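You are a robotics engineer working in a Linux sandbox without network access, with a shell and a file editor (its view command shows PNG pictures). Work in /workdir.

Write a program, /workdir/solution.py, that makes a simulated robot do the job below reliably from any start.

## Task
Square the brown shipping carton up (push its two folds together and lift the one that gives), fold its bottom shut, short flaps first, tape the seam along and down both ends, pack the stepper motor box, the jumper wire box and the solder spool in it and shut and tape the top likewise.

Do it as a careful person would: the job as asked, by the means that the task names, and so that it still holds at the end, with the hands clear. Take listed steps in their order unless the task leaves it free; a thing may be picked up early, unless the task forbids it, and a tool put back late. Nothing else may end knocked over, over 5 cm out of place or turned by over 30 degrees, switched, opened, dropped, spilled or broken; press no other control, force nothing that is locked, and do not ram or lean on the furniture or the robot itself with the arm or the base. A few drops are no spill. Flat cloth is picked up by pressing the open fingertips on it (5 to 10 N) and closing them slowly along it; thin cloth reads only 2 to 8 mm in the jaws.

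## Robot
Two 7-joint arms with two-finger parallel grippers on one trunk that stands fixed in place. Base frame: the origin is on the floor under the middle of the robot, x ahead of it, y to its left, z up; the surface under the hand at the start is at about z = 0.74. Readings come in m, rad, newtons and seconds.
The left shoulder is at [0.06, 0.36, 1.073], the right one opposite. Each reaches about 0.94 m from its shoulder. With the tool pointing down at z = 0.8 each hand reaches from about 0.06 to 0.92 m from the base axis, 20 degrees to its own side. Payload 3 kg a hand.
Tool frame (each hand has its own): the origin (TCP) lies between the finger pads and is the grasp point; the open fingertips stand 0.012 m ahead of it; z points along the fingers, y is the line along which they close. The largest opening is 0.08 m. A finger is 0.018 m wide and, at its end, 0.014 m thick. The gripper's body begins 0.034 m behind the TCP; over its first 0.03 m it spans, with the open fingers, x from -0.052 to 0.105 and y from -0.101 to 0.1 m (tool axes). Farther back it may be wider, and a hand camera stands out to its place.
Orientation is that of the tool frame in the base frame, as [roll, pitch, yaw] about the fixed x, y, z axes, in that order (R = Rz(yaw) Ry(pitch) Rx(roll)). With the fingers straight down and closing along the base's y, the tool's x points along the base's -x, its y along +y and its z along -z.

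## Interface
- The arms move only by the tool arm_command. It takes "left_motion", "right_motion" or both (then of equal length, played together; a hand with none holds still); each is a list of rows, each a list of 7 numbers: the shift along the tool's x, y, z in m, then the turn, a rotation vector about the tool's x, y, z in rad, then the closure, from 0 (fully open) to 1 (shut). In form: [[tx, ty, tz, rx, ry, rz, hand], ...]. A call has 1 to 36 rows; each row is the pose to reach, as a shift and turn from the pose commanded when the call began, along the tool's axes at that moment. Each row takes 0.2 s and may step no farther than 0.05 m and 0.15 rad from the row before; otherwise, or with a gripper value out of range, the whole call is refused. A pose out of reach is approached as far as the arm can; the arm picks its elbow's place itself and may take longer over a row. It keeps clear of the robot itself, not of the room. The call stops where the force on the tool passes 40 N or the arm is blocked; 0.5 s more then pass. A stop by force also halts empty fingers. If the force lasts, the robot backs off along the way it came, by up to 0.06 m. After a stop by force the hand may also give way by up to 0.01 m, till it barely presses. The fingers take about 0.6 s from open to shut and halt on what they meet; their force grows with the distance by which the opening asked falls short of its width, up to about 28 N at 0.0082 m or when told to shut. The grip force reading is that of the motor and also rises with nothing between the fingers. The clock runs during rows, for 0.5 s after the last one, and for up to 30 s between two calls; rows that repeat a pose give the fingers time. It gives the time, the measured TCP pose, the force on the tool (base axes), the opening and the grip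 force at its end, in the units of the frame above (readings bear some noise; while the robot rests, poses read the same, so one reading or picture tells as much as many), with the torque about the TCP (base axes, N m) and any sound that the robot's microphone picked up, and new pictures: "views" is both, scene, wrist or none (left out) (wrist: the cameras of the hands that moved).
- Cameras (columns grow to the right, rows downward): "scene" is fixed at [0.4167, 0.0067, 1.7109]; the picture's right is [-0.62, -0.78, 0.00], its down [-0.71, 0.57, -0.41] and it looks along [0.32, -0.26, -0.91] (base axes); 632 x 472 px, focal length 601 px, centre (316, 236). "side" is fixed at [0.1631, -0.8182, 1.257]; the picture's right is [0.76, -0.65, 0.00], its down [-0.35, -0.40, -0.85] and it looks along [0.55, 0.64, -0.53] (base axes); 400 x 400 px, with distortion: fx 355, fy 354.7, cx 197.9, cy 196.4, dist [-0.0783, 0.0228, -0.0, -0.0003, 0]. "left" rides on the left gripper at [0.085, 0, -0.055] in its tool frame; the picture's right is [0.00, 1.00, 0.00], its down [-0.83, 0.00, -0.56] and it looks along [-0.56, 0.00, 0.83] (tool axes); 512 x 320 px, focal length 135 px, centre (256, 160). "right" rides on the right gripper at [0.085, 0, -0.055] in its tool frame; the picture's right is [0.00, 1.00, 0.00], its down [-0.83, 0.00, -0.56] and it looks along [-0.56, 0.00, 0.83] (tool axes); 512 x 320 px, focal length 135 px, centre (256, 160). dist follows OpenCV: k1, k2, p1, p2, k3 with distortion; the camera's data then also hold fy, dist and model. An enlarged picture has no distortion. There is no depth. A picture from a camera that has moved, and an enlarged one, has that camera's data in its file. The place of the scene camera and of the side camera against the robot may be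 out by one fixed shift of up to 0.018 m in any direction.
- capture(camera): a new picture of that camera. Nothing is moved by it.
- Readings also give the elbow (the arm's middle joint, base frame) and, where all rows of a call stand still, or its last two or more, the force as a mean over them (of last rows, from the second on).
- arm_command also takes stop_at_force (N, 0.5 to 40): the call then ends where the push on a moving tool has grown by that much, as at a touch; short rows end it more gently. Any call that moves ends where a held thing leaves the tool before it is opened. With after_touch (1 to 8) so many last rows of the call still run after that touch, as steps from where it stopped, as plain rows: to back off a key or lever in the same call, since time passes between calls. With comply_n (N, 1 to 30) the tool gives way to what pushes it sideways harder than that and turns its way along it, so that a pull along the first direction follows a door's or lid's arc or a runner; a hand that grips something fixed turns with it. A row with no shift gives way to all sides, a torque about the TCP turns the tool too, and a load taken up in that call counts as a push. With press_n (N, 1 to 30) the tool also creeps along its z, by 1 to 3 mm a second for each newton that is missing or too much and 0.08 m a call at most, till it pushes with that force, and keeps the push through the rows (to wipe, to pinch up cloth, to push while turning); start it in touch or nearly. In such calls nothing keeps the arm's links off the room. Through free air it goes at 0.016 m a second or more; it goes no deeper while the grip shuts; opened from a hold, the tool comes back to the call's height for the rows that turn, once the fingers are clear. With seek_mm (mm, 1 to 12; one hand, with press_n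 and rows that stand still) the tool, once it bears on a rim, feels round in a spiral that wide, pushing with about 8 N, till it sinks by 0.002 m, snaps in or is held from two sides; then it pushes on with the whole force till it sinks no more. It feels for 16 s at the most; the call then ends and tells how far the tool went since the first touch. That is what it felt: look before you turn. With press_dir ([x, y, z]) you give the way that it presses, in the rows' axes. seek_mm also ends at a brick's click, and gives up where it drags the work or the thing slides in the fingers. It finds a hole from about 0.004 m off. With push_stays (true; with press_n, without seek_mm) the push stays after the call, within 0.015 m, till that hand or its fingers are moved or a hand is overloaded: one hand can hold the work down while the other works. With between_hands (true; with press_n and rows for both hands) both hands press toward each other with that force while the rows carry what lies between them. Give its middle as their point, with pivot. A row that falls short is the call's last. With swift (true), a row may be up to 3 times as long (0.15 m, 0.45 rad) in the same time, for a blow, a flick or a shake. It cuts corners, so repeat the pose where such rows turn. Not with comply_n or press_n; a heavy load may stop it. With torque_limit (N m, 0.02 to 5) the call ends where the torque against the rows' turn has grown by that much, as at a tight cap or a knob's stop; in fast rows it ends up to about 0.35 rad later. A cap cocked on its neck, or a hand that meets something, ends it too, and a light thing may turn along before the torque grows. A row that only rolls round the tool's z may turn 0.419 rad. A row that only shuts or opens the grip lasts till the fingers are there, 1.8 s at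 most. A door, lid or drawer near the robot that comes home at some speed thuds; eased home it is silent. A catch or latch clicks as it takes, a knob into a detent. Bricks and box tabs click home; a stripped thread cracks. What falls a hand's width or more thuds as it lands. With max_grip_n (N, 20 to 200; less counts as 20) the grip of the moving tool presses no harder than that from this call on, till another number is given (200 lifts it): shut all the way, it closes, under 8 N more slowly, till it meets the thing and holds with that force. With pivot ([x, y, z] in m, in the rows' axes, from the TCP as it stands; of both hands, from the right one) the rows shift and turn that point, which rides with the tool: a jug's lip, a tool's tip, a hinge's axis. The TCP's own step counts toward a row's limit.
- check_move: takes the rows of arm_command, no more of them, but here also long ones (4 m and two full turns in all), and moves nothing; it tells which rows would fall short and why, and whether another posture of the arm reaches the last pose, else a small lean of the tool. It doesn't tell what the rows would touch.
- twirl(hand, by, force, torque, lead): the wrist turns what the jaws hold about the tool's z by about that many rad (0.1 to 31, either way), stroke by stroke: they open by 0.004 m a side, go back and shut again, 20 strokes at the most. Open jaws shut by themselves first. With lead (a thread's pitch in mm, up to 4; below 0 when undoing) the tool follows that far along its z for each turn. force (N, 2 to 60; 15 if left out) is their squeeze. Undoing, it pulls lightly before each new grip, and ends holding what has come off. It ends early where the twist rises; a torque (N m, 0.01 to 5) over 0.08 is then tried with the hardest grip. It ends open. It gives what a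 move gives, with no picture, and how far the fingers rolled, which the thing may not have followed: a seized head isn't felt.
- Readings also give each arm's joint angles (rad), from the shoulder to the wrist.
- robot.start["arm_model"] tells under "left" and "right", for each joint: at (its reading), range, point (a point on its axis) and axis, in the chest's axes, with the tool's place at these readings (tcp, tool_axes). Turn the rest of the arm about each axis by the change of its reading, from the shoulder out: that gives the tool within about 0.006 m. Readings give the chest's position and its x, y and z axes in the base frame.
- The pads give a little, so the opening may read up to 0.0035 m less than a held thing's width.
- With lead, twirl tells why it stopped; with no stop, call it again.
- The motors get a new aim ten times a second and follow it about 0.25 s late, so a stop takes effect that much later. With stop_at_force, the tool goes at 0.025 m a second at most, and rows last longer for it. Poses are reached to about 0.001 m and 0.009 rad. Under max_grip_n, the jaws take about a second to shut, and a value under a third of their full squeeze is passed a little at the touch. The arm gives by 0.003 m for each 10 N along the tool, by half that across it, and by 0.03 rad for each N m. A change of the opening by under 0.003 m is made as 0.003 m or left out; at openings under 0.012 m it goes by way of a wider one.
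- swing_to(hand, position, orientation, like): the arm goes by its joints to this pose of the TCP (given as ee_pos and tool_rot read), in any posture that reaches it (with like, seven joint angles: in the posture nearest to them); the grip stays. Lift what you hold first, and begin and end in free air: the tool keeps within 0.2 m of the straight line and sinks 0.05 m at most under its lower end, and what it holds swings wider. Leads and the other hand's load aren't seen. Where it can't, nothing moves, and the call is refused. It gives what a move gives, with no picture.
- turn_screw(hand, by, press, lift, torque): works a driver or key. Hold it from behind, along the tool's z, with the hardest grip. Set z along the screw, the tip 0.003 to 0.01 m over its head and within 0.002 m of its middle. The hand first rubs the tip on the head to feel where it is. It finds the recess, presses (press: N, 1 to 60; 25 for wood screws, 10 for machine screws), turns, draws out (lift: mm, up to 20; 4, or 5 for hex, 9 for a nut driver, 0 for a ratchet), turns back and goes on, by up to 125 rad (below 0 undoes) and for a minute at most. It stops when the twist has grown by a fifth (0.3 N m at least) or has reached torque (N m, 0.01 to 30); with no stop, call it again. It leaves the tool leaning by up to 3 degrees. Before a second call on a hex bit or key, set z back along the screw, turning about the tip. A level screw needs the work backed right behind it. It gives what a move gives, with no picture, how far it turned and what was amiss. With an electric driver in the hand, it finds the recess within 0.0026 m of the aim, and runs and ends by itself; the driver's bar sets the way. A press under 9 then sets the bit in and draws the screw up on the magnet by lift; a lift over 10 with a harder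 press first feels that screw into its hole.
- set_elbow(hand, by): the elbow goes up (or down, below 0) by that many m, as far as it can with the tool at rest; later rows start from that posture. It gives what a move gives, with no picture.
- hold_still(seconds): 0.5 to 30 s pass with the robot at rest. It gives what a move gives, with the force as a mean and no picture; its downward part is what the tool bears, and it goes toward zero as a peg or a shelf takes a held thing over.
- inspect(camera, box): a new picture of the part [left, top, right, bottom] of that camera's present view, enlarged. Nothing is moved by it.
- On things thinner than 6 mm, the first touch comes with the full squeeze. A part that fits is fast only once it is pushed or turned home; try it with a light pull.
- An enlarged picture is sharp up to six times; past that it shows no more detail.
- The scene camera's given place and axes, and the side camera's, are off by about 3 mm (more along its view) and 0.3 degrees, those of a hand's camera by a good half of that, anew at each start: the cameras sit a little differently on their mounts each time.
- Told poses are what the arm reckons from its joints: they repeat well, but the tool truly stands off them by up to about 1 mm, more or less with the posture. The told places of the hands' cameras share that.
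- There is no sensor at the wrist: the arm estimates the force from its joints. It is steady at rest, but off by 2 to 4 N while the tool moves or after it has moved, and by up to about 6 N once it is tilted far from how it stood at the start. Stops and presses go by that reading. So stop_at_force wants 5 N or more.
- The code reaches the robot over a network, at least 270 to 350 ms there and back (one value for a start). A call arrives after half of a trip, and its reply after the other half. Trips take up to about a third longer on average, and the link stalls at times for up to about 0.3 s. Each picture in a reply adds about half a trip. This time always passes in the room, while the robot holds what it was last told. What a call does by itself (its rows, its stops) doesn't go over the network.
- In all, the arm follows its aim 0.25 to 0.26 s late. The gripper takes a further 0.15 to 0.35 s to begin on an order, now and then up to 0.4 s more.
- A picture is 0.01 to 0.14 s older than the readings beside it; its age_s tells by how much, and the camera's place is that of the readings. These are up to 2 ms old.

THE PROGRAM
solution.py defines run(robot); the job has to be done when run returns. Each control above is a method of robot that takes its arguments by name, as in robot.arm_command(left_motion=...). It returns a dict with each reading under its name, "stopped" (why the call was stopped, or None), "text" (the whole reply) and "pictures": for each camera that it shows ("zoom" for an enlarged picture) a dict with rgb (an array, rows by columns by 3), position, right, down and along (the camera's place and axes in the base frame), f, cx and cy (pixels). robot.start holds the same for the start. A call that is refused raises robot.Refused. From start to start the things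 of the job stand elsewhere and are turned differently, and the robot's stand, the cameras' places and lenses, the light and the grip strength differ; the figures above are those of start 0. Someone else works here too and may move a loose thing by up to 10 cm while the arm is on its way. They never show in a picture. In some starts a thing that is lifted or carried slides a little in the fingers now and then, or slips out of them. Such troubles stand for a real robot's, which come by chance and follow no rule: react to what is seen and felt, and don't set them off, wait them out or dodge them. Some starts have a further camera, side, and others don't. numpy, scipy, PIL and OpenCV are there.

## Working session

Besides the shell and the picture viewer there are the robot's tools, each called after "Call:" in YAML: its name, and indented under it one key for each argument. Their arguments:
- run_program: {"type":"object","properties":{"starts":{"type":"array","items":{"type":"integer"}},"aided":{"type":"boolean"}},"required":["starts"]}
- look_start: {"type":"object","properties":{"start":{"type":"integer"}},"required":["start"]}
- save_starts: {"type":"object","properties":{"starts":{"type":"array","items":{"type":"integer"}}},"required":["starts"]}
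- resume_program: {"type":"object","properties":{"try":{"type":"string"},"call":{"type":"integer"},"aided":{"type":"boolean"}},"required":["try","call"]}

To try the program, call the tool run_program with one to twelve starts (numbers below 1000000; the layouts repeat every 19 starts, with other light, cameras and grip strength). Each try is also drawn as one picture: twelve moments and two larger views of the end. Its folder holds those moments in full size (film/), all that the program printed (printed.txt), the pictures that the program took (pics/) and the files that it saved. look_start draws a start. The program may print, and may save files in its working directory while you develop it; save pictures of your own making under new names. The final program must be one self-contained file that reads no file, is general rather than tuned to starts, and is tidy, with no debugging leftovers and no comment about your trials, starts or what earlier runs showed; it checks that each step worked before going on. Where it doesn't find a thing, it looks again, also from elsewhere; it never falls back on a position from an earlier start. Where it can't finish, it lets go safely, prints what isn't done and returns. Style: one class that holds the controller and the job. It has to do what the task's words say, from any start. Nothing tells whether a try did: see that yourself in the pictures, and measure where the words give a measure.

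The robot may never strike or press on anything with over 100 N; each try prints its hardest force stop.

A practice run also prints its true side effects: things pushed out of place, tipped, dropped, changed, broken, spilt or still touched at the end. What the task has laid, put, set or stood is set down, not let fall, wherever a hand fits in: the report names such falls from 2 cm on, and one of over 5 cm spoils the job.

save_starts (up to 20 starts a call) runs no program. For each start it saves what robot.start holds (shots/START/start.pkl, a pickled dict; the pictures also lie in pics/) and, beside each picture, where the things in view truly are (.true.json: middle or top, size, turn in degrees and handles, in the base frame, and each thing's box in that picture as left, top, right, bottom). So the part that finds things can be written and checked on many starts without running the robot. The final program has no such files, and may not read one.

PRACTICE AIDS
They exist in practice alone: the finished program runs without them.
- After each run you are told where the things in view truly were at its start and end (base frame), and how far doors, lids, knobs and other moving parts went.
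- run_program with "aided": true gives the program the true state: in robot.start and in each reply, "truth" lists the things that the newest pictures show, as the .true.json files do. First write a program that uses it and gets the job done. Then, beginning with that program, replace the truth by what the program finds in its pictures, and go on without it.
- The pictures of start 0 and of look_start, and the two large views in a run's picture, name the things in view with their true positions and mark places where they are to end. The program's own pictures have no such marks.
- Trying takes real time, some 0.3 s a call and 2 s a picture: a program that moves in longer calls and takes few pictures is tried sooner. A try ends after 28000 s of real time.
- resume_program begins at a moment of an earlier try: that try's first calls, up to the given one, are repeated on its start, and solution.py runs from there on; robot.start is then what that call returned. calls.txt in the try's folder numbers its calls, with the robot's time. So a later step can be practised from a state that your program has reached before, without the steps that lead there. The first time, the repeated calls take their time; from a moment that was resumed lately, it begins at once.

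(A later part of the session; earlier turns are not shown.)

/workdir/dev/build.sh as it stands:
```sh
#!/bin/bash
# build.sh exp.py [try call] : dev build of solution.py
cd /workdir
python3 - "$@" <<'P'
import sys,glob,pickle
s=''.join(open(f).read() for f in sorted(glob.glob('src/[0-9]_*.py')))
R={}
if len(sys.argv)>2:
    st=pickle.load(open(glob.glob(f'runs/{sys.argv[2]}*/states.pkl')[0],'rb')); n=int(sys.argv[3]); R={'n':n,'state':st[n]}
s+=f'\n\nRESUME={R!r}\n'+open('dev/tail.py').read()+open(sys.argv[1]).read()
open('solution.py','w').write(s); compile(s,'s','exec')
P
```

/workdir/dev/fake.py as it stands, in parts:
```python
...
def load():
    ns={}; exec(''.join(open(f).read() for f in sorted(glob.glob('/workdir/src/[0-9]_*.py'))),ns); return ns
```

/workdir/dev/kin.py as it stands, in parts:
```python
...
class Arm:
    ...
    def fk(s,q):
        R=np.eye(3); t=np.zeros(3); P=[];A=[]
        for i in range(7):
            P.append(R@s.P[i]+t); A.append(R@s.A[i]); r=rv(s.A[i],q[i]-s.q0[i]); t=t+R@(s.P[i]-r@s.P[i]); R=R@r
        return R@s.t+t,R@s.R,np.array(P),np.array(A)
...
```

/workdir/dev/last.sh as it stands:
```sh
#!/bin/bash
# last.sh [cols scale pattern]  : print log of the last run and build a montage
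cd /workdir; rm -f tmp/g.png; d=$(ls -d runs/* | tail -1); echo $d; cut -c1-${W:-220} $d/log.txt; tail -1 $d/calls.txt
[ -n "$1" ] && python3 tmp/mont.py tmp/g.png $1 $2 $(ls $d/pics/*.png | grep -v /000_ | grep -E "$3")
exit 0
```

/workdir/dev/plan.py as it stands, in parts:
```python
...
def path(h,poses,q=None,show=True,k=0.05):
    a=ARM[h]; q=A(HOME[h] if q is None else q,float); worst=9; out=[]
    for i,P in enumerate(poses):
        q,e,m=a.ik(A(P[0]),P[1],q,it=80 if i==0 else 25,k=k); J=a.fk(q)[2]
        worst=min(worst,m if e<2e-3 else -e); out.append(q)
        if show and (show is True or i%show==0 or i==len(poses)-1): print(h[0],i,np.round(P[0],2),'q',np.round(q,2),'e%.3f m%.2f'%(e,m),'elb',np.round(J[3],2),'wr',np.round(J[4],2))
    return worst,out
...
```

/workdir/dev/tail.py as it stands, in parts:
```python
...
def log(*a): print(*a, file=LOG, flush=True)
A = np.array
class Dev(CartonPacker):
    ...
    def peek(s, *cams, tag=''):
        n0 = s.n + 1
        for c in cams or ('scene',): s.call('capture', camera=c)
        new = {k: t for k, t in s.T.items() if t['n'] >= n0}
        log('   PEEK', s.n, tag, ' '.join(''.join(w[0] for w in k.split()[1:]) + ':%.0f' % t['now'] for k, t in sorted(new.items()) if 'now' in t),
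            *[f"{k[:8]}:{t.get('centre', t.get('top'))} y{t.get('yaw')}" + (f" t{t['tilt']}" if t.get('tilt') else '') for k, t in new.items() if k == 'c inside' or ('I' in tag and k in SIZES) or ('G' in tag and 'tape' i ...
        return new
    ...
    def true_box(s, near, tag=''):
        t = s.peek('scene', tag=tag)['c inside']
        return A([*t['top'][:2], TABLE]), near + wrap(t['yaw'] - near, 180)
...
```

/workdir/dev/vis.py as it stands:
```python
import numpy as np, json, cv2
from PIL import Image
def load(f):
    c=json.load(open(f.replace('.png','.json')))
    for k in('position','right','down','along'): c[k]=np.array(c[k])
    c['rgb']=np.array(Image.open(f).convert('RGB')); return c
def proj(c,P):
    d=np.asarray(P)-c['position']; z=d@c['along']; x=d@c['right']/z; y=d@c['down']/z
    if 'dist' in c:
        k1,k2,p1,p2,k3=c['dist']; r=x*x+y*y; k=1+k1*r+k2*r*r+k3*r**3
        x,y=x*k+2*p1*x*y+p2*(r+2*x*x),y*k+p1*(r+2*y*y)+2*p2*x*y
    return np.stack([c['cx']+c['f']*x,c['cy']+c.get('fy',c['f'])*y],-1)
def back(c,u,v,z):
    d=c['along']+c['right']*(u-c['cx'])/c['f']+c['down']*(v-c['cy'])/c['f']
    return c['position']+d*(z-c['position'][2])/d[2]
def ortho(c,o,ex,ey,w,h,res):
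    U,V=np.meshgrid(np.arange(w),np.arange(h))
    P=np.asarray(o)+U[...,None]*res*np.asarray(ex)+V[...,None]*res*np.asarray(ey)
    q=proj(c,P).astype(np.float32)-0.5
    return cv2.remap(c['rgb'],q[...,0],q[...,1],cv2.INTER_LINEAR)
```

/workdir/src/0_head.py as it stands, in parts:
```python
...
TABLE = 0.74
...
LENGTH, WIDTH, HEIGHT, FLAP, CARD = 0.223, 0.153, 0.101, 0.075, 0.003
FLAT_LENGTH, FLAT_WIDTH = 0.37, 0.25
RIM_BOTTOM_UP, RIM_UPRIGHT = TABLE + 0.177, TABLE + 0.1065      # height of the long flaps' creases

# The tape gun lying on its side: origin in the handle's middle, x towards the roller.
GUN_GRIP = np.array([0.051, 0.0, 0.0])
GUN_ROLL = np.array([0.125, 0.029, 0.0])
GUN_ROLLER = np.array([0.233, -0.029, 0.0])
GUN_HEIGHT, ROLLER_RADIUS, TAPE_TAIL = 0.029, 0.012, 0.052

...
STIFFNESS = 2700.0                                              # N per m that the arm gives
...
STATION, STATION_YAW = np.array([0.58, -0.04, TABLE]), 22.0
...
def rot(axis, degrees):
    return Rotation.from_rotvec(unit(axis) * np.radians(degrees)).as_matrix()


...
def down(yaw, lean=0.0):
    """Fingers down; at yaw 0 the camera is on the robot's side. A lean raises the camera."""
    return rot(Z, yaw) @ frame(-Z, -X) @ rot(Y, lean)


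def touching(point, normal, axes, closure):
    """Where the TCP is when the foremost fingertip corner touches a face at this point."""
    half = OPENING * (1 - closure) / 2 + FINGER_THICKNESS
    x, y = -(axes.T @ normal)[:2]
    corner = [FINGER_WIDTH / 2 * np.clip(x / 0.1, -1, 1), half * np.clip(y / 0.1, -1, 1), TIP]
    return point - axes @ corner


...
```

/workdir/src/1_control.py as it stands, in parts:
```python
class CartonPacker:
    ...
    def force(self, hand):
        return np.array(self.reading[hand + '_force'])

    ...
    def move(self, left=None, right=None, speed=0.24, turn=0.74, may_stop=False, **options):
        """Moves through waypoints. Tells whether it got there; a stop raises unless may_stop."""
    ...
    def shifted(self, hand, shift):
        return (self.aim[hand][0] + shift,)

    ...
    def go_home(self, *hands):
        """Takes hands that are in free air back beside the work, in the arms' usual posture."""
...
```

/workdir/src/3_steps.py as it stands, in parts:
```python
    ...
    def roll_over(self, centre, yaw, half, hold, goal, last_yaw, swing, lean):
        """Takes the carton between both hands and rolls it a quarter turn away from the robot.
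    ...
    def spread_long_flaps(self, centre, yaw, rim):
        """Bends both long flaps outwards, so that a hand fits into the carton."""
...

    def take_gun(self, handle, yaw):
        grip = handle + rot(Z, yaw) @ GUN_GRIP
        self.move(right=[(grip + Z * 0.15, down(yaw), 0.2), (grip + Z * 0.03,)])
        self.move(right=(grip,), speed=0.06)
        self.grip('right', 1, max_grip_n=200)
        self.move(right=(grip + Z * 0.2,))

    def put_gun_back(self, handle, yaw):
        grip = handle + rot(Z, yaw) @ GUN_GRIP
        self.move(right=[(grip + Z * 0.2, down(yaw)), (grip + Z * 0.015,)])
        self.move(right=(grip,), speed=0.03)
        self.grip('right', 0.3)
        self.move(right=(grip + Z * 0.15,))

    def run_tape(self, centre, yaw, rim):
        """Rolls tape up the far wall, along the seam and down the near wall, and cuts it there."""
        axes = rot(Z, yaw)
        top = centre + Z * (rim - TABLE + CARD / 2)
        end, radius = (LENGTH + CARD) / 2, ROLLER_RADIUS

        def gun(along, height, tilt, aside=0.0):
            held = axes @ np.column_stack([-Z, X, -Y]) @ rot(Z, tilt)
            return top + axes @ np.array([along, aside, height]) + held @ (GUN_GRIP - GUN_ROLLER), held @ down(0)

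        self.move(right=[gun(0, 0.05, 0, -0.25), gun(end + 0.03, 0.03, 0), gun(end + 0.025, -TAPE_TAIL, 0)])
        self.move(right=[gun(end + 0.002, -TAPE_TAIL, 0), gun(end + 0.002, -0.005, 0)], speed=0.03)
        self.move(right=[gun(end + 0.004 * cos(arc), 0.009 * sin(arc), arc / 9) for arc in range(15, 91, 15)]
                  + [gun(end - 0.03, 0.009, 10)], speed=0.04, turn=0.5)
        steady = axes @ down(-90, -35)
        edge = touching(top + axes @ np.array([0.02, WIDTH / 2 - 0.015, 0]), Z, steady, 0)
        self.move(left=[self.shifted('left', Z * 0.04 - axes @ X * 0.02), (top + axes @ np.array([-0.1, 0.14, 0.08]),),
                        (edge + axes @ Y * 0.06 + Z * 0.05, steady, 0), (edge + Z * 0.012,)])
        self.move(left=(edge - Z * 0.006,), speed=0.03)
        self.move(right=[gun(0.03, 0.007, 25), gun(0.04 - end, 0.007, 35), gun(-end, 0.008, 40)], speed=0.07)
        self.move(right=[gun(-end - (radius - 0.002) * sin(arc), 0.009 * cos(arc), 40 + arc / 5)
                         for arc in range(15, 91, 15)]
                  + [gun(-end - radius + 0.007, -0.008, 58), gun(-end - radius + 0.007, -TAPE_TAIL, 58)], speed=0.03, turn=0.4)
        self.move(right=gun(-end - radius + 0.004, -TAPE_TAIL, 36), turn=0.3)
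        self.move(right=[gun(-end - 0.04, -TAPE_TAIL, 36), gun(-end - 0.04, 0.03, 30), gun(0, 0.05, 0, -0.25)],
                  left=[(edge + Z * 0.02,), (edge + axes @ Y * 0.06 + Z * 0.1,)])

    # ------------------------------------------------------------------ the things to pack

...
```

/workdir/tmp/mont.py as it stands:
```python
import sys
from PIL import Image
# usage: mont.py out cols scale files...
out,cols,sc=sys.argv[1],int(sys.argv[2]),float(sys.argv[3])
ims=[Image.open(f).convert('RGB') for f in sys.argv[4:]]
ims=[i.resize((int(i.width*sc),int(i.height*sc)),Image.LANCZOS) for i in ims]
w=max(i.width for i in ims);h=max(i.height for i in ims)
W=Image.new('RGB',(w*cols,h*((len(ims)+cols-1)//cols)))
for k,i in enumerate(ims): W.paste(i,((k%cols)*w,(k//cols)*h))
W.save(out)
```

Call:
resume_program:
  try: "038_start2"
  call: 111
  aided: true

```text
start 2: the program ran to its end; ended at 287 s after 38 calls; force stops 0; side effects: spares gun is still touched; picture: runs/040_start2/film.png
truly, at the start (base frame, m): brown shipping carton middle [0.562, -0.084, 0.742], turned -93.0 degrees; stepper motor box middle [0.848, -0.01, 0.764], turned 120.0 degrees; brown shipping carton inside top [0.518, -0.081, 0.818], turned -93.0 degrees; jumper wire box middle [0.636, 0.107, 0.755], turned 81.0 degrees; solder spool middle [0.813, 0.095, 0.755], turned 72.0 degrees; brown shipping carton back wall middle [0.553, -0.233, 0.751], turned to 178.0 degrees (shut 90.0, open 0.0); brown shipping carton right wall middle [0.551, -0.269, 0.744], turned to 2.0 degrees (shut 90.0, open 0.0); brown shipping carton back top flap middle [0.642, -0.238, 0.751], turned to 0.0 degrees (shut 90.0, open 0.0); brown shipping carton back bottom flap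 middle [0.465, -0.228, 0.751], turned to 0.0 degrees (shut 90.0, open 0.0); brown shipping carton right bottom flap middle [0.467, -0.264, 0.744], turned to -0.0 degrees (shut 90.0, open 0.0); purple resistor block middle [0.712, 0.418, 0.765], turned -90.0 degrees; brown shipping carton front top flap middle [0.651, -0.089, 0.742], turned to 0.0 degrees (shut 90.0, open 0.0); brown shipping carton left wall middle [0.564, -0.049, 0.748], turned to 2.0 degrees (shut 90.0, open 0.0); brown shipping carton front bottom flap middle [0.473, -0.079, 0.742], turned to 0.0 degrees (shut 90.0, open 0.0); brown shipping carton left top flap middle [0.649, -0.053, 0.748], turned to 0.0 degrees (shut 90.0, open 0.0); blue resistor block middle [0.782, 0.418, 0.765], turned -90.0 degrees
truly, at the end (base frame, m): brown shipping carton middle [0.606, -0.115, 0.866], turned 19.0 degrees; stepper motor box middle [0.848, -0.01, 0.764], turned 120.0 degrees; brown shipping carton inside top [0.581, -0.043, 0.911], turned 19.0 degrees; jumper wire box middle [0.8, 0.21, 0.755], turned -20.0 degrees; solder spool middle [0.813, 0.095, 0.755], turned 72.0 degrees; red tape gun middle [0.704, -0.266, 1.107], turned -156.0 degrees; brown shipping carton front bottom flap middle [0.593, -0.079, 0.917], turned to 90.3 degrees (shut 90.0, open 0.0); brown shipping carton back wall middle [0.555, 0.03, 0.866], turned to 90.1 degrees (shut 90.0, open 0.0); brown shipping carton back bottom flap middle [0.568, -0.006, 0.917], turned to 90.3 degrees (shut 90.0, open 0.0); brown shipping carton right bottom flap middle [0.65, -0.019, 0.913], turned to 90.0 degrees (shut 90.0, open 0.0); brown shipping carton left bottom flap middle [0.511, -0.067, 0.913], turned to 90.0 degrees (shut 90.0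, open 0.0); brown shipping carton right wall middle [0.686, -0.006, 0.866], turned to 89.9 degrees (shut 90.0, open 0.0); brown shipping carton left wall middle [0.475, -0.08, 0.866], turned to 89.9 degrees (shut 90.0, open 0.0); brown shipping carton front top flap middle [0.606, -0.115, 0.778], turned to 0.8 degrees (shut 90.0, open 0.0); purple resistor block middle [0.712, 0.418, 0.765], turned -90.0 degrees; brown shipping carton left top flap middle [0.475, -0.08, 0.782], turned to 0.0 degrees (shut 90.0, open 0.0)
truly, parts that move: brown shipping carton back wall turns from 90 (shut) to 0 (open) degrees: 178 at the start, 90.1 to 178 on the way, 90.1 at the end; brown shipping carton right wall turns from 90 (shut) to 0 (open) degrees: 2 at the start, 2 to 89.9 on the way, 89.9 at the end; brown shipping carton back top flap turns from 90 (shut) to 0 (open) degrees: 0 at the start, 0 to 1 on the way, 1 at the end; brown shipping carton back bottom flap turns from 90 (shut) to 0 (open) degrees: 0 at the start, 0 to 90.3 on the way, 90.3 at the end; brown shipping carton right bottom flap turns from 90 (shut) to 0 (open) degrees: -0 at the start, -0 to 90 on the way, 90 at the end; brown shipping carton front top flap turns from 90 (shut) to 0 (open) degrees: 0 at the start, 0 to 1.7 on the way, 0.8 at the end; brown shipping carton left wall turns from 90 (shut) to 0 (open) degrees: 2 at the start, 2 to 89.9 on the way, 89.9 at the end; brown shipping carton front bottom flap turns from 90 (shut) to 0 (open) degrees: 0 at the start, 0 to 90.4 on the way, 90.3 at the end
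```

```bash
cd /workdir && W=170 dev/last.sh 2 1 zoom | grep -v "go_home\|main |"
```

```text
runs/040_start2
     free F [ 2.6 -0.2 -3.9] gap 0.0221 [-0.7  0.4] 
     in F [ 5.9 -0.8 -5.1] gap 0.0227 None 
     up F [ 4.2 -0.2 -1.8] gap 0.0224 [-0.8  1.6] heard: rip, rip
     over F [ 2.5 -0.1  6.1] gap 0.0227 [-1.7  3.1] heard: rip
     top F [ 0.3 -0.  10.1] gap 0.0227 [-1.8  3.1] 
   PEEK 124  bbf:90 bw:90 fbf:90 ftf:1 lbf:90 ltf:0 lw:90 rbf:90 c inside:[0.579, -0.044, 0.911] y19.0
     along F [ 1.3 -1.2  3.2] gap 0.023 [1.4 3.9] heard: rip, rip, rip
     edge F [ 2.3 -1.9 -0.5] gap 0.023 [-5.9  5.7] heard: rip
     (0.008, 0.005) F [-1.7 -0.5  1.7] gap 0.0224 None 
     (0.014, 0.001) F [ 2.1 -0.5 -3.5] gap 0.0221 None 
     (0.014, -0.004) F [ 1.9 -1.  -3.8] gap 0.0221 None 
     (0.008, -0.008) F [-1.8 -1.1 -4.3] gap 0.0221 None heard: rip
     (0.004, -0.011) F [-3.4  1.2 -3.1] gap 0.0224 None heard: rip
     (0.004, -0.025) F [-2.9 -1.  -5. ] gap 0.0224 None 
     (0.004, -0.04) F [-3.9 -0.7 -3.3] gap 0.0224 None heard: rip
     (0.004, -0.055) F [-0.5 -0.2 -4.1] gap 0.0227 None 
     down F [-0.5 -0.2 -4.1] gap 0.0227 [-1.3 -1.9] 
     48 F [ 0.7 -0.2 -5.5] gap 0.0227 None 
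     42 F [ 0.9 -1.1 -4.7] gap 0.0227 None 
     36 F [-6.3 -1.6  0.1] gap 0.0227 None 
     off F [ 1.9 -0.3 -5. ] gap 0.0221 [ 0.3 -0.1] heard: snap
   PEEK 149  bbf:90 bw:90 fbf:90 ftf:1 lbf:90 ltf:0 lw:90 rbf:90 rw:90 c inside:[0.581, -0.043, 0.911] y19.0
149 286.3 s capture
```

View /workdir/tmp/g.png

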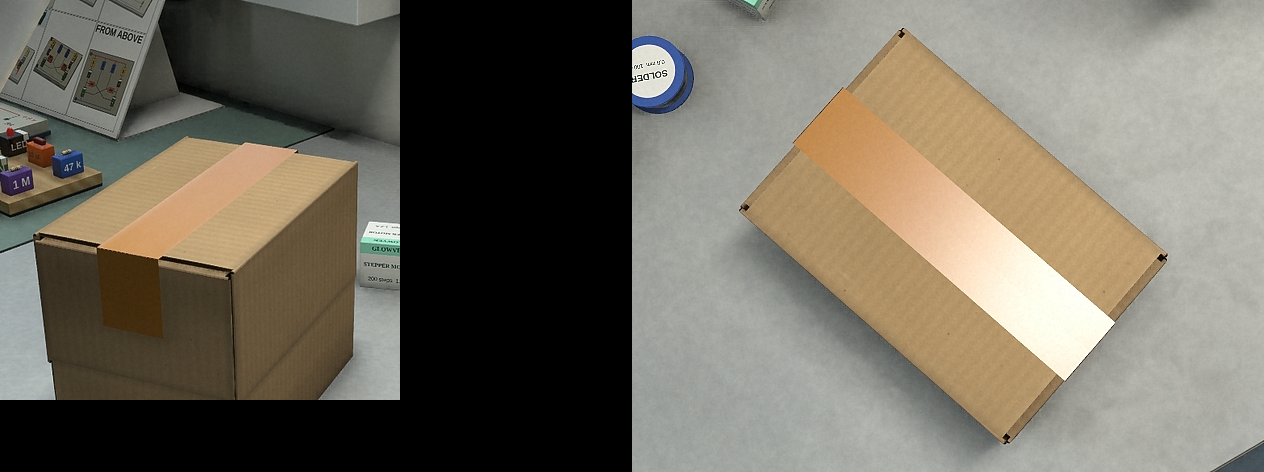

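```bash
cd /workdir
python3 - <<'P'
s=open('src/3_steps.py').read()
a=s.index("    def take_gun"); e=s.index("    # ------------------------------------------------------------------ the things to pack")
s=s[:a]+'''    def take_gun(self, handle, yaw):
        grip = handle + rot(Z, yaw) @ GUN_GRIP
        self.move(right=[(grip + Z * 0.15, down(yaw), 0.2), (grip + Z * 0.03,)])
        self.move(right=(grip,), speed=0.06)
        self.grip('right', 1, max_grip_n=200)
        self.move(right=[(grip + Z * 0.02, None, None, 0.05), (grip + Z * 0.06, None, None, 0.12), (grip + Z * 0.2,)])

    def put_gun_back(self, handle, yaw):
        grip = handle + rot(Z, yaw) @ GUN_GRIP
        self.move(right=[(grip + Z * 0.2, down(yaw)), (grip + Z * 0.09,)])
        self.move(right=[(grip + Z * 0.015, None, None, 0.06), (grip, None, None, 0.025)])
        self.grip('right', 0.3)
        self.move(right=(grip + Z * 0.15,))

    def run_tape(self, centre, yaw, rim, slant):
        """Rolls tape up the far wall, along the seam and down the near wall, and cuts it there."""
        axes = rot(Z, yaw)
        top = centre + Z * (rim - TABLE + CARD / 2)
        end, radius, sag = (LENGTH + CARD) / 2, ROLLER_RADIUS, 0.0

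        def gun(along, height, tilt, aside=0.0):
            held = axes @ np.column_stack([-Z, X, -Y]) @ rot(Z, tilt)
            roller = top + axes @ np.array([along, aside, height + sag])
            return roller + held @ (GUN_GRIP - GUN_ROLLER), held @ down(0) @ rot(Y, -slant)

        self.move(right=[gun(0, 0.05, 0, -0.25), gun(end + 0.035, 0.03, 0), gun(end + 0.03, -TAPE_TAIL, 0)])
        weight = self.force('right')[2]
        self.move(right=[gun(end + 0.002, -TAPE_TAIL, 0), gun(end + 0.002, -0.015, 6), gun(end + 0.002, 0.004, 14),
                         gun(end, radius, 18), gun(end - 0.022, radius, 20), gun(end - 0.022, radius - 0.002, 20)], speed=0.03)
        sag = np.clip((self.force('right')[2] - weight - 7) / STIFFNESS, -0.003, 0.004)
        self.move(right=gun(end - 0.022, radius - 0.002, 20), speed=0.02)
        steady = axes @ down(-90, -35)
        edge = touching(top + axes @ np.array([0.02, WIDTH / 2 - 0.015, 0]), Z, steady, 0)
        self.move(left=[self.shifted('left', Z * 0.04 - axes @ X * 0.02), (top + axes @ np.array([-0.1, 0.14, 0.08]),),
                        (edge + axes @ Y * 0.06 + Z * 0.05, steady, 0), (edge + Z * 0.012,)])
        self.move(left=(edge - Z * 0.006,), speed=0.03)
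        self.move(right=[gun(0.03, 0.008, 28), gun(0.04 - end, 0.007, 42), gun(-end, 0.007, 58)], speed=0.07)
        self.move(right=[gun(-end - out, height, 58) for out, height in (
            (0.008, 0.006), (0.016, 0.001), (0.016, -0.004), (0.003, -0.011), (0.002, -TAPE_TAIL))], speed=0.03)
        self.move(right=gun(-end - 0.006, -TAPE_TAIL, 38), turn=0.3)
        self.move(right=[gun(-end - 0.04, -TAPE_TAIL, 38) + (None, 0.06), gun(-end - 0.04, 0.03, 30), gun(0, 0.05, 0, -0.25)])
        self.move(left=[(edge + Z * 0.02,), (edge + axes @ Y * 0.06 + Z * 0.1,)])

'''+s[e:]
open('src/3_steps.py','w').write(s)
s=open('src/0_head.py').read()
s=s.replace("[0.051, 0.0, 0.0]","[0.055, 0.0, 0.0]").replace("[0.233, -0.029, 0.0]","[0.235, -0.0305, 0.0]").replace("0.029, 0.012, 0.052","0.029, 0.012, 0.058")
open('src/0_head.py','w').write(s)
P
cat > dev/x10.py <<'P'
def main(b):
    H=A([.598,-.601,.769]); b.put_gun_back(H,2); b.go_home()
    c,a=b.true_box(STATION_YAW,'G'); S=STATION
    b.roll_over(c+Z*.126,a,.078,Z*0,S+Z*.113,STATION_YAW,.182,15)
    new=b.peek('scene','side'); log({k:(t.get('centre'),t.get('yaw'),t.get('tilt')) for k,t in new.items() if k=='c' or 'wall' in k})
    b.roll_over(S+Z*.113,STATION_YAW,.078,Z*0.01-X*.03,S+Z*.0535,STATION_YAW,.14,15); b.go_home()
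    new=b.peek('scene','side'); log({k:(t.get('centre'),t.get('pivot')) for k,t in new.items() if k=='c' or 'wall' in k or 'top flap' in k})
    c,a=b.true_box(STATION_YAW); b.spread_long_flaps(c,a,RIM_UPRIGHT); b.go_home()
    b.peek('scene','side',tag='I')
P
dev/build.sh dev/x10.py 040 149
```

```text
(no output)
```

Call:
resume_program:
  try: "040_start2"
  call: 149
  aided: true

```text
start 2: the program ran to its end; ended at 359 s after 36 calls; force stops 0; side effects: none; picture: runs/041_start2/film.png
truly, at the start (base frame, m): brown shipping carton middle [0.562, -0.084, 0.742], turned -93.0 degrees; stepper motor box middle [0.848, -0.01, 0.764], turned 120.0 degrees; brown shipping carton inside top [0.518, -0.081, 0.818], turned -93.0 degrees; jumper wire box middle [0.636, 0.107, 0.755], turned 81.0 degrees; solder spool middle [0.813, 0.095, 0.755], turned 72.0 degrees; brown shipping carton back wall middle [0.553, -0.233, 0.751], turned to 178.0 degrees (shut 90.0, open 0.0); brown shipping carton right wall middle [0.551, -0.269, 0.744], turned to 2.0 degrees (shut 90.0, open 0.0); brown shipping carton back top flap middle [0.642, -0.238, 0.751], turned to 0.0 degrees (shut 90.0, open 0.0); brown shipping carton back bottom flap middle [0.465, -0.228, 0.751], turned to 0.0 degrees (shut 90.0, open 0.0); brown shipping carton right bottom flap middle [0.467, -0.264, 0.744], turned to -0.0 degrees (shut 90.0, open 0.0); purple resistor block middle [0.712, 0.418, 0.765], turned -90.0 degrees; brown shipping carton front top flap middle [0.651, -0.089, 0.742], turned to 0.0 degrees (shut 90.0, open 0.0); brown shipping carton left wall middle [0.564, -0.049, 0.748], turned to 2.0 degrees (shut 90.0, open 0.0); brown shipping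 carton front bottom flap middle [0.473, -0.079, 0.742], turned to 0.0 degrees (shut 90.0, open 0.0); brown shipping carton left top flap middle [0.649, -0.053, 0.748], turned to 0.0 degrees (shut 90.0, open 0.0); blue resistor block middle [0.782, 0.418, 0.765], turned -90.0 degrees
truly, at the end (base frame, m): brown shipping carton middle [0.609, -0.11, 0.792], turned -158.0 degrees; stepper motor box middle [0.848, -0.01, 0.764], turned 120.0 degrees; brown shipping carton inside top [0.58, -0.039, 0.748], turned -158.0 degrees; jumper wire box middle [0.8, 0.21, 0.755], turned -20.0 degrees; solder spool middle [0.813, 0.095, 0.755], turned 72.0 degrees; brown shipping carton back top flap middle [0.54, 0.061, 0.865], turned to -54.4 degrees (shut 90.0, open 0.0); brown shipping carton right top flap middle [0.477, -0.081, 0.877], turned to 0.1 degrees (shut 90.0, open 0.0); brown shipping carton front top flap middle [0.621, -0.138, 0.865], turned to -54.3 degrees (shut 90.0, open 0.0); brown shipping carton back wall middle [0.551, 0.033, 0.792], turned to 90.1 degrees (shut 90.0, open 0.0); brown shipping carton right wall middle [0.477, -0.08, 0.792], turned to 89.9 degrees (shut 90.0, open 0.0); brown shipping carton left top flap middle [0.684, 0.004, 0.877], turned to 0.0 degrees (shut 90.0, open 0.0); brown shipping carton right bottom flap middle [0.512, -0.066, 0.746], turned to 90.0 degrees (shut 90.0, open 0.0); brown shipping carton back bottom flap middle [0.566, -0.003, 0.742], turned to 90.3 degrees (shut 90.0, open 0.0); purple resistor block middle [0.712, 0.418, 0.765], turned -90.0 degrees; brown shipping carton left wall middle [0.684, 0.004, 0.792], turned to 89.9 degrees (shut 90.0, open 0.0); brown shipping carton front bottom flap middle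 [0.595, -0.074, 0.742], turned to 90.2 degrees (shut 90.0, open 0.0)
truly, parts that move: brown shipping carton back wall turns from 90 (shut) to 0 (open) degrees: 178 at the start, 90.1 to 178 on the way, 90.1 at the end; brown shipping carton right wall turns from 90 (shut) to 0 (open) degrees: 2 at the start, 2 to 89.9 on the way, 89.9 at the end; brown shipping carton back top flap turns from 90 (shut) to 0 (open) degrees: 0 at the start, -107.3 to 0.5 on the way, -54.4 at the end; brown shipping carton back bottom flap turns from 90 (shut) to 0 (open) degrees: 0 at the start, 0 to 90.3 on the way, 90.3 at the end; brown shipping carton right bottom flap turns from 90 (shut) to 0 (open) degrees: -0 at the start, -0 to 90 on the way, 90 at the end; brown shipping carton front top flap turns from 90 (shut) to 0 (open) degrees: 0 at the start, -107.4 to 1.7 on the way, -54.3 at the end; brown shipping carton left wall turns from 90 (shut) to 0 (open) degrees: 2 at the start, 2 to 89.9 on the way, 89.9 at the end; brown shipping carton front bottom flap turns from 90 (shut) to 0 (open) degrees: 0 at the start, 0 to 90.4 on the way, 90.2 at the end
```

```bash
cd /workdir && W=420 dev/last.sh 3 0.6 'scene|side' | grep -v "go_home"
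```

```text
runs/041_start2
#150 t291 put_gun_back |r e[0,-1,0] F[3,0,-3] gap22.1
#151 t294 put_gun_back |r e[0,0,1] F[2,0,-3] gap22.1
#152 t295 put_gun_back |r e[0,0,0] F[2,0,-1]
#153 t297 put_gun_back |r e[0,0,0] F[4,0,1]
   PEEK 157 G bbf:90 bw:90 fbf:90 ftf:1 lbf:90 ltf:0 lw:90 rbf:90 c inside:[0.581, -0.043, 0.911] y19.0
#158 t306 roll_over |l e[0,0,1] F[-2,0,-2] |r e[0,0,1] F[1,-1,0]
#159 t307 roll_over |l e[-1,4,0] F[-5,9,2] |r e[2,-5,0] F[4,-10,1]
#160 t309 roll_over |l e[0,4,-1] F[-5,8,-2] |r e[2,-5,-1] F[5,-9,0]
#161 t313 roll_over |l e[-2,4,-1] F[-5,7,0] |r e[2,-5,0] F[4,-10,-1]
#162 t314 roll_over |l e[0,0,0] F[-1,-2,0] |r e[-1,0,0] F[1,-1,1]
#163 t317 roll_over |l e[0,1,0] F[-1,-2,0] |r e[0,1,0] F[2,0,0]
   PEEK 165  bbf:90 btf:0 bw:90 fbf:90 ftf:1 lbf:90 ltf:0 lw:90 rbf:90 rtf:0 rw:90
{'c': ([0.609, -0.111, 0.853], 112.0, 90), 'c back wall': ([0.551, 0.032, 0.854], None, None), 'c left wall': ([0.58, -0.039, 0.965], None, None), 'c right wall': ([0.58, -0.039, 0.742], None, None)}
#166 t321 roll_over |l e[-1,0,0] F[-2,0,-2] |r e[0,1,0] F[0,-1,0]
#167 t323 roll_over |l e[-1,4,0] F[-5,9,2] |r e[2,-5,-1] F[4,-9,-1]
#168 t324 roll_over |l e[-2,4,-2] F[-6,8,-1] |r e[2,-5,-2] F[5,-10,-2]
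#169 t328 roll_over |l e[-1,4,-1] F[-5,7,-1] |r e[2,-5,0] F[5,-10,0]
#170 t330 roll_over |l e[0,0,0] F[-1,-1,-2] |r e[1,0,-1] F[2,0,-1]
#171 t332 roll_over |l e[1,0,-1] F[-1,0,-1] |r e[0,0,-1] F[2,-1,0]
   PEEK 176  bbf:90 btf:0 bw:90 fbf:90 ftf:1 ltf:0 lw:90 rbf:90 rtf:0 rw:90 c inside:[0.581, -0.039, 0.748] y-158.0
{'c': ([0.61, -0.11, 0.792], None), 'c back wall': ([0.552, 0.032, 0.792], [0.451, -0.012, 0.792]), 'c left wall': ([0.684, 0.003, 0.792], [0.654, 0.072, 0.792]), 'c front top flap': ([0.61, -0.11, 0.881], [0.61, -0.11, 0.843]), 'c left top flap': ([0.684, 0.003, 0.877], [0.684, 0.003, 0.839]), 'c back top flap': ([0.552, 0.032, 0.881], [0.552, 0.032, 0.843]), 'c right top flap': ([0.478, -0.082, 0.877], [0.478, -0.0
   PEEK 177  bbf:90 btf:0 bw:90 fbf:90 ftf:1 ltf:0 lw:90 rbf:90 rtf:0 rw:90 c inside:[0.581, -0.039, 0.748] y-158.0
#178 t347 spread_long_ |l e[0,-1,0] F[0,0,-1] |r e[1,0,0] F[4,0,0]
#179 t350 spread_long_ |l e[1,0,2] F[0,-2,5] |r e[0,1,2] F[0,2,4]
#180 t352 spread_long_ |l e[0,1,0] F[-1,-1,-1] |r e[0,-1,0] F[2,0,0]
   PEEK 185 I bbf:90 btf:-54 bw:90 fbf:90 ftf:-54 ltf:0 lw:90 rbf:90 rtf:0 rw:90 stepper :[0.848, -0.01, 0.764] y120.0 c inside:[0.58, -0.039, 0.748] y-158.0 jumper w:[0.8, 0.21, 0.755] y-20.0 solder s:[0.813, 0.095, 0.755] y72.0
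185 359.1 s capture
```

View /workdir/tmp/g.png

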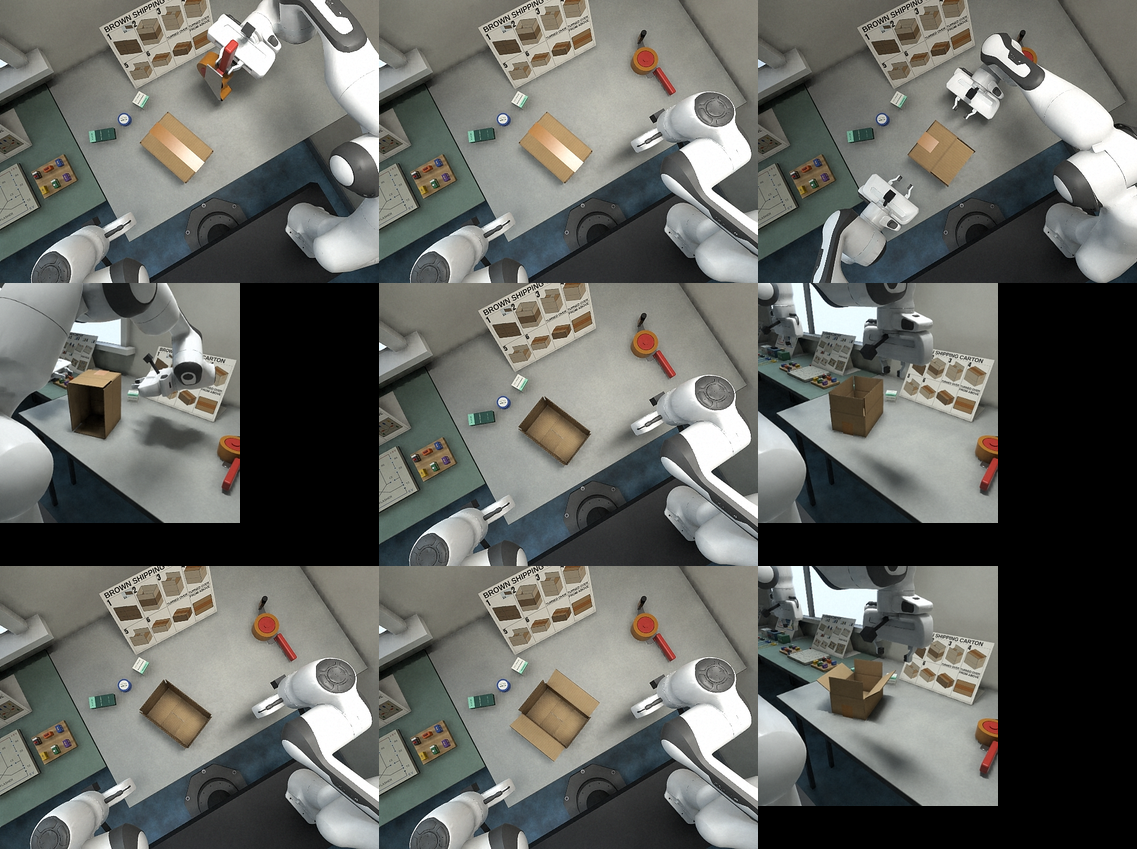

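```bash
cd /workdir
sed -i 's/TABLE + 0.1065/TABLE + 0.103/' src/0_head.py
python3 - <<'P'
import json,glob,numpy as np
for s in range(19):
    T={}
    for f in sorted(glob.glob(f'shots/{s}/pics/*.true.json')):
        for t in json.load(open(f))['things']: T[t['name']]=t
    o=f'{s:2d} '
    for n in('jumper wire box','solder spool','stepper motor box'):
        t=T.get(n)
        if not t: o+=f'| {n[:2]} ?'.ljust(34); continue
        c=t['centre']; d=np.hypot(c[0]-.06,c[1]-.36); dr=np.hypot(c[0]-.06,c[1]+.36)
        o+=f"| {n[:2]} {c[0]:.2f} {c[1]:5.2f} y{t['yaw']:4.0f} L{d:.2f} R{dr:.2f} "
    b=T.get('brown shipping carton back wall'); 
    if b:
        u=np.cross(b['axis'],[0,0,1]); c=np.array(b['pivot'])+.185*u; o+=f"| flat {c[0]:.2f} {c[1]:5.2f} {np.degrees(np.arctan2(u[1],u[0])):4.0f}"
    print(o)
P
grep -h -A3 -i "check_move" runs/*/log.txt | head; grep -n "check_move" dev/*.py | head -3
```

```text
 0 | ju 0.72  0.11 y -30 L0.70 R0.81 | so 0.75 -0.01 y 143 L0.78 R0.77 | st 0.60 -0.10 y 104 L0.71 R0.59 | flat 0.58 -0.37   25
 1 | ju 0.70  0.02 y  73 L0.72 R0.74 | so 0.51  0.13 y-120 L0.50 R0.66 | st 0.75 -0.09 y 139 L0.83 R0.74 | flat 0.44 -0.12  -20
 2 | ju 0.64  0.11 y  81 L0.63 R0.74 | so 0.81  0.10 y  72 L0.80 R0.88 | st 0.85 -0.01 y 120 L0.87 R0.86 | flat 0.56 -0.16   87
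 3 | ju 0.81  0.12 y 179 L0.79 R0.89 | so 0.72 -0.06 y 126 L0.78 R0.72 | st 0.55  0.08 y-117 L0.56 R0.66 | flat 0.57 -0.24   95
 4 | ju 0.74 -0.03 y  52 L0.78 R0.75 | so 0.62  0.08 y-127 L0.62 R0.71 | st 0.61 -0.01 y  23 L0.67 R0.65 | flat 0.48 -0.31   38
 5 | ju 0.77 -0.10 y-114 L0.84 R0.76 | so 0.52 -0.01 y  28 L0.59 R0.58 | st 0.75  0.02 y 157 L0.77 R0.79 | flat 0.51 -0.29   24
 6 | ju 0.75 -0.12 y  67 L0.84 R0.73 | so 0.74  0.11 y -98 L0.72 R0.83 | st 0.53  0.09 y 152 L0.54 R0.65 | flat 0.47 -0.22   49
 7 | ju 0.71  0.19 y 134 L0.67 R0.85 | so 0.86  0.14 y 130 L0.83 R0.94 | st 0.70  0.07 y -51 L0.71 R0.77 | flat 0.65 -0.14   27
 8 | ju 0.82  0.08 y 177 L0.81 R0.88 | so 0.70 -0.01 y -34 L0.74 R0.73 | st 0.73  0.19 y -74 L0.69 R0.87 | flat 0.60 -0.25   62
 9 | ju 0.73  0.14 y-169 L0.71 R0.84 | so 0.59  0.16 y 106 L0.57 R0.74 | st 0.50  0.20 y  74 L0.47 R0.71 | flat 0.55 -0.14   91
10 | ju 0.70 -0.01 y  -1 L0.74 R0.73 | so 0.49 -0.07 y  83 L0.61 R0.52 | st 0.60 -0.04 y-154 L0.67 R0.62 | flat 0.61 -0.31   89
11 | ju 0.58  0.08 y -69 L0.59 R0.68 | so 0.77  0.15 y-118 L0.74 R0.88 | st 0.61  0.18 y -20 L0.58 R0.77 | flat 0.69 -0.15   10
12 | ju 0.60  0.09 y -10 L0.61 R0.70 | so 0.70 -0.04 y 175 L0.76 R0.72 | st 0.56 -0.13 y -50 L0.70 R0.55 | flat 0.58 -0.32   25
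13 | ju 0.86  0.07 y   3 L0.85 R0.91 | so 0.67  0.21 y   8 L0.63 R0.83 | st 0.54  0.17 y-141 L0.51 R0.71 | flat 0.47 -0.12   33
14 | ju 0.70  0.03 y -46 L0.72 R0.75 | so 0.49 -0.09 y-142 L0.62 R0.51 | st 0.58 -0.06 y 132 L0.66 R0.60 | flat 0.52 -0.35   41
15 | ju 0.65  0.02 y -30 L0.68 R0.70 | so 0.54  0.08 y  81 L0.55 R0.65 | st 0.64  0.16 y -79 L0.61 R0.77 | flat 0.56 -0.28  106
16 | ju 0.55  0.12 y-176 L0.54 R0.68 | so 0.81  0.15 y 143 L0.78 R0.91 | st 0.93  0.18 y   6 L0.88 R1.02 | flat 0.69 -0.23  100
17 | ju 0.68  0.10 y 141 L0.67 R0.77 | so 0.48  0.15 y-101 L0.47 R0.66 | st 0.53 -0.05 y 114 L0.62 R0.56 | flat 0.53 -0.23   -9
18 | ju 0.70 -0.12 y -89 L0.79 R0.68 | so 0.68  0.01 y 174 L0.72 R0.72 | st 0.56  0.02 y 120 L0.61 R0.63 | flat 0.50 -0.32   70
```

```bash
cd /workdir && cat tmp/lay.py | head -30; ls tmp/*.png | head -20; cat dev/kin.py
```

```text
import sys,pickle,json,glob; sys.path.insert(0,'/workdir/dev')
from vis import *
ims=[]
for s in range(19):
    S=pickle.load(open(f'/workdir/shots/{s}/start.pkl','rb'))
    T={}
    for f in glob.glob(f'/workdir/shots/{s}/pics/*.true.json'):
        for t in json.load(open(f))['things']: T[t['name']]=t
    g=T.get('red tape gun',{}); l=T.get('leaflet',{})
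    print(s,S['chest position'],S['chest axes'][0],'z',T['brown shipping carton']['foot_top_z'][0] if 'brown shipping carton' in T else None,'gun',g.get('handles'),g.get('yaw'),'leaf',l.get('centre'),l.get('yaw'), 'side' in S['pictures'])
    c=load(f'/workdir/shots/{s}/pics/000_scene.png'); res=0.005
    im=ortho(c,[1.15,0.5,0.74],[0,-1,0],[-1,0,0],280,185,res).copy()
    P=lambda x,y:(int((0.5-y)/res),int((1.15-x)/res))
    cv2.rectangle(im,P(.705,.10),P(.455,-.27),(255,0,255),1); cv2.putText(im,str(s),(2,14),0,.5,(255,255,0),1)
    ims.append(im)
ims.append(ims[0]*0)
Image.fromarray(np.vstack([np.hstack(ims[i*4:i*4+4]) for i in range(5)])).save('/workdir/tmp/g.png')
tmp/g.png
tmp/g0.png
tmp/g1.png
tmp/g2.png
tmp/g3.png
import numpy as np, pickle
from scipy.spatial.transform import Rotation as Rot
M=pickle.load(open('/workdir/shots/0/start.pkl','rb'))['arm_model']
CH=np.array([0,0,1.073])
def rv(a,t):
    K=np.array([[0,-a[2],a[1]],[a[2],0,-a[0]],[-a[1],a[0],0]]); return np.eye(3)+np.sin(t)*K+(1-np.cos(t))*K@K
class Arm:
    def __init__(s,h):
        m=M[h]; s.q0=np.array(m['at']); s.lim=np.array(m['range']); s.P=np.array(m['point'])+CH; s.A=np.array(m['axis']); s.A/=np.linalg.norm(s.A,axis=1)[:,None]
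        s.t=np.array(m['tcp'])+CH; s.R=Rot.from_matrix(np.array(m['tool_axes']).T).as_matrix()
    def fk(s,q):
        R=np.eye(3); t=np.zeros(3); P=[];A=[]
        for i in range(7):
            P.append(R@s.P[i]+t); A.append(R@s.A[i]); r=rv(s.A[i],q[i]-s.q0[i]); t=t+R@(s.P[i]-r@s.P[i]); R=R@r
        return R@s.t+t,R@s.R,np.array(P),np.array(A)
    def ik(s,p,R,q,it=60,k=0.1):
        q=np.array(q,float); mid=s.lim.mean(1); half=(s.lim[:,1]-s.lim[:,0])/2
        for i in range(it):
            t,Rt,P,A=s.fk(q); e=np.r_[p-t,0.3*Rot.from_matrix(R@Rt.T).as_rotvec()]
            J=np.r_[np.cross(A,t-P).T,0.3*A.T]; Ji=J.T@np.linalg.inv(J@J.T+1e-4*np.eye(6))
            d=Ji@e
            if i<it-6: d+=(np.eye(7)-Ji@J)@(-k*((q-mid)/half)**5*3)
            q=np.clip(q+d*min(1,0.4/max(1e-9,abs(d).max())),s.lim[:,0],s.lim[:,1])
        return q,np.linalg.norm(e),min((q-s.lim[:,0]).min(),(s.lim[:,1]-q).min())
```

```bash
cd /workdir && python3 - <<'P'
import sys; sys.path.insert(0,'dev')
from kin import *
np.set_printoptions(precision=4,suppress=True)
for h in('left','right'):
    a=Arm(h); t,R,P,A=a.fk([0,0,0,1.5,0,1,0]); print(h,a.lim.T); print(P); print(R.T@(P[5]-t), np.linalg.norm(P[3]-P[1]),np.linalg.norm(P[5]-P[3]))
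import pickle,glob
for s in range(19):
    S=pickle.load(open(f'shots/{s}/start.pkl','rb')); c=S['pictures']['scene']
    print(s,np.round(c['position'],2),np.round(c['along'],2),c['f'],c['rgb'].shape,'dist' in c,S['pictures']['left']['f'],np.round(S['chest position'],3),np.round(S['left_ee_pos'],2),np.round(S['right_ee_pos'],2))
P
python3 tmp/mont.py tmp/g.png 5 0.38 $(for s in $(seq 0 19); do ls shots/$s/pics/000_scene.png; done)
```

```text
left [[-2.8623 -1.7279 -2.8623  0.1047 -2.8623 -0.576  -3.6477]
 [ 2.8623  1.7279  2.8623  3.0369  2.8623  3.1241  2.0769]]
[[0.06   0.36   1.073 ]
 [0.06   0.36   1.073 ]
 [0.06   0.36   1.389 ]
 [0.1425 0.36   1.389 ]
 [0.5197 0.3601 1.4985]
 [0.5197 0.3601 1.4985]
 [0.6543 0.3601 1.4653]]
[ 0.0879 -0.     -0.2071] 0.32656165987666136 0.3927871433741181
right [[-2.8623 -1.7279 -2.8623  0.1047 -2.8623 -0.576  -3.6477]
 [ 2.8623  1.7279  2.8623  3.0369  2.8623  3.1241  2.0769]]
[[ 0.06   -0.36    1.073 ]
 [ 0.06   -0.36    1.073 ]
 [ 0.06   -0.36    1.389 ]
 [ 0.1425 -0.36    1.3889]
 [ 0.5197 -0.36    1.4985]
 [ 0.5197 -0.36    1.4985]
 [ 0.6542 -0.36    1.4654]]
[ 0.088  0.    -0.207] 0.3265463137368349 0.39274042318050245
0 [0.42 0.01 1.71] [ 0.32 -0.26 -0.91] 601.4 (472, 632, 3) False 134.6 [0.    0.    1.073] [0.51 0.08 0.99] [ 0.44 -0.43  1.06]
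1 [ 0.33 -0.02  1.74] [ 0.23 -0.05 -0.97] 482.7 (472, 632, 3) False 134.6 [ 0.    -0.     1.073] [0.57 0.18 1.02] [ 0.5  -0.34  1.01]
2 [ 0.49 -0.05  1.81] [ 0.1  -0.06 -0.99] 403.8 (472, 632, 3) False 134.6 [-0.    -0.     1.073] [0.6  0.24 0.98] [ 0.56 -0.23  1.02]
3 [ 0.36 -0.15  1.74] [ 0.24  0.   -0.97] 502.2 (472, 632, 3) False 134.6 [ 0.    -0.     1.073] [0.58 0.16 0.98] [ 0.53 -0.37  1.01]
4 [ 0.29 -0.14  1.7 ] [ 0.3  -0.01 -0.95] 537.2 (472, 632, 3) False 134.6 [-0.     0.     1.073] [0.48 0.08 0.99] [ 0.58 -0.39  1.05]
5 [ 0.41 -0.06  1.78] [ 0.18 -0.14 -0.97] 454.1 (472, 632, 3) False 134.6 [ 0.    -0.     1.073] [0.66 0.17 1.07] [ 0.43 -0.34  1.01]
6 [ 0.33 -0.01  1.76] [ 0.28 -0.09 -0.96] 513.6 (472, 632, 3) False 134.6 [0.    0.    1.073] [0.64 0.17 1.  ] [ 0.51 -0.31  1.01]
7 [ 0.49 -0.    1.69] [ 0.2  -0.01 -0.98] 604.9 (472, 632, 3) False 134.6 [-0.    -0.     1.073] [0.63 0.24 1.02] [ 0.57 -0.21  0.98]
8 [ 0.4  -0.06  1.73] [ 0.25 -0.04 -0.97] 618.7 (472, 632, 3) False 134.6 [ 0.    -0.     1.073] [0.5  0.2  0.99] [ 0.47 -0.25  1.08]
9 [0.38 0.02 1.69] [ 0.19 -0.02 -0.98] 494.0 (472, 632, 3) False 134.6 [-0.    -0.     1.073] [0.49 0.19 1.05] [ 0.57 -0.18  1.04]
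10 [ 0.57 -0.15  1.73] [ 0.01 -0.04 -1.  ] 407.5 (472, 632, 3) False 134.6 [0.    0.    1.073] [0.48 0.05 0.98] [ 0.43 -0.32  1.03]
11 [0.47 0.07 1.73] [ 0.2  -0.08 -0.98] 449.1 (472, 632, 3) False 134.6 [ 0.    -0.     1.073] [0.64 0.21 1.07] [ 0.58 -0.2   1.04]
12 [ 0.45 -0.09  1.72] [ 0.2  -0.16 -0.97] 606.8 (472, 632, 3) False 134.6 [-0.    -0.     1.073] [0.54 0.04 1.03] [ 0.58 -0.39  1.01]
13 [0.6 0.  1.8] [ 0.05 -0.08 -1.  ] 436.3 (472, 632, 3) False 134.6 [0.    0.    1.073] [0.5  0.2  1.01] [ 0.58 -0.2   1.02]
14 [ 0.26 -0.15  1.68] [ 0.33 -0.04 -0.94] 499.9 (472, 632, 3) False 134.6 [-0.     0.     1.073] [0.48 0.02 1.06] [ 0.54 -0.38  1.08]
15 [0.35 0.01 1.72] [ 0.17 -0.16 -0.97] 519.0 (472, 632, 3) False 134.6 [-0.     0.     1.073] [0.5  0.14 1.01] [ 0.52 -0.36  1.04]
16 [ 0.83 -0.19  1.76] [-0.13  0.15 -0.98] 439.6 (472, 632, 3) False 134.6 [0.    0.    1.073] [0.57 0.21 1.08] [ 0.57 -0.23  1.01]
17 [0.28 0.12 1.71] [ 0.24 -0.24 -0.94] 419.5 (472, 632, 3) False 134.6 [-0.    -0.     1.073] [0.52 0.12 1.06] [ 0.49 -0.3   1.03]
18 [0.37 0.07 1.67] [ 0.19 -0.36 -0.92] 590.1 (472, 632, 3) False 134.6 [-0.     0.     1.073] [0.66 0.13 1.03] [ 0.47 -0.33  0.97]
```

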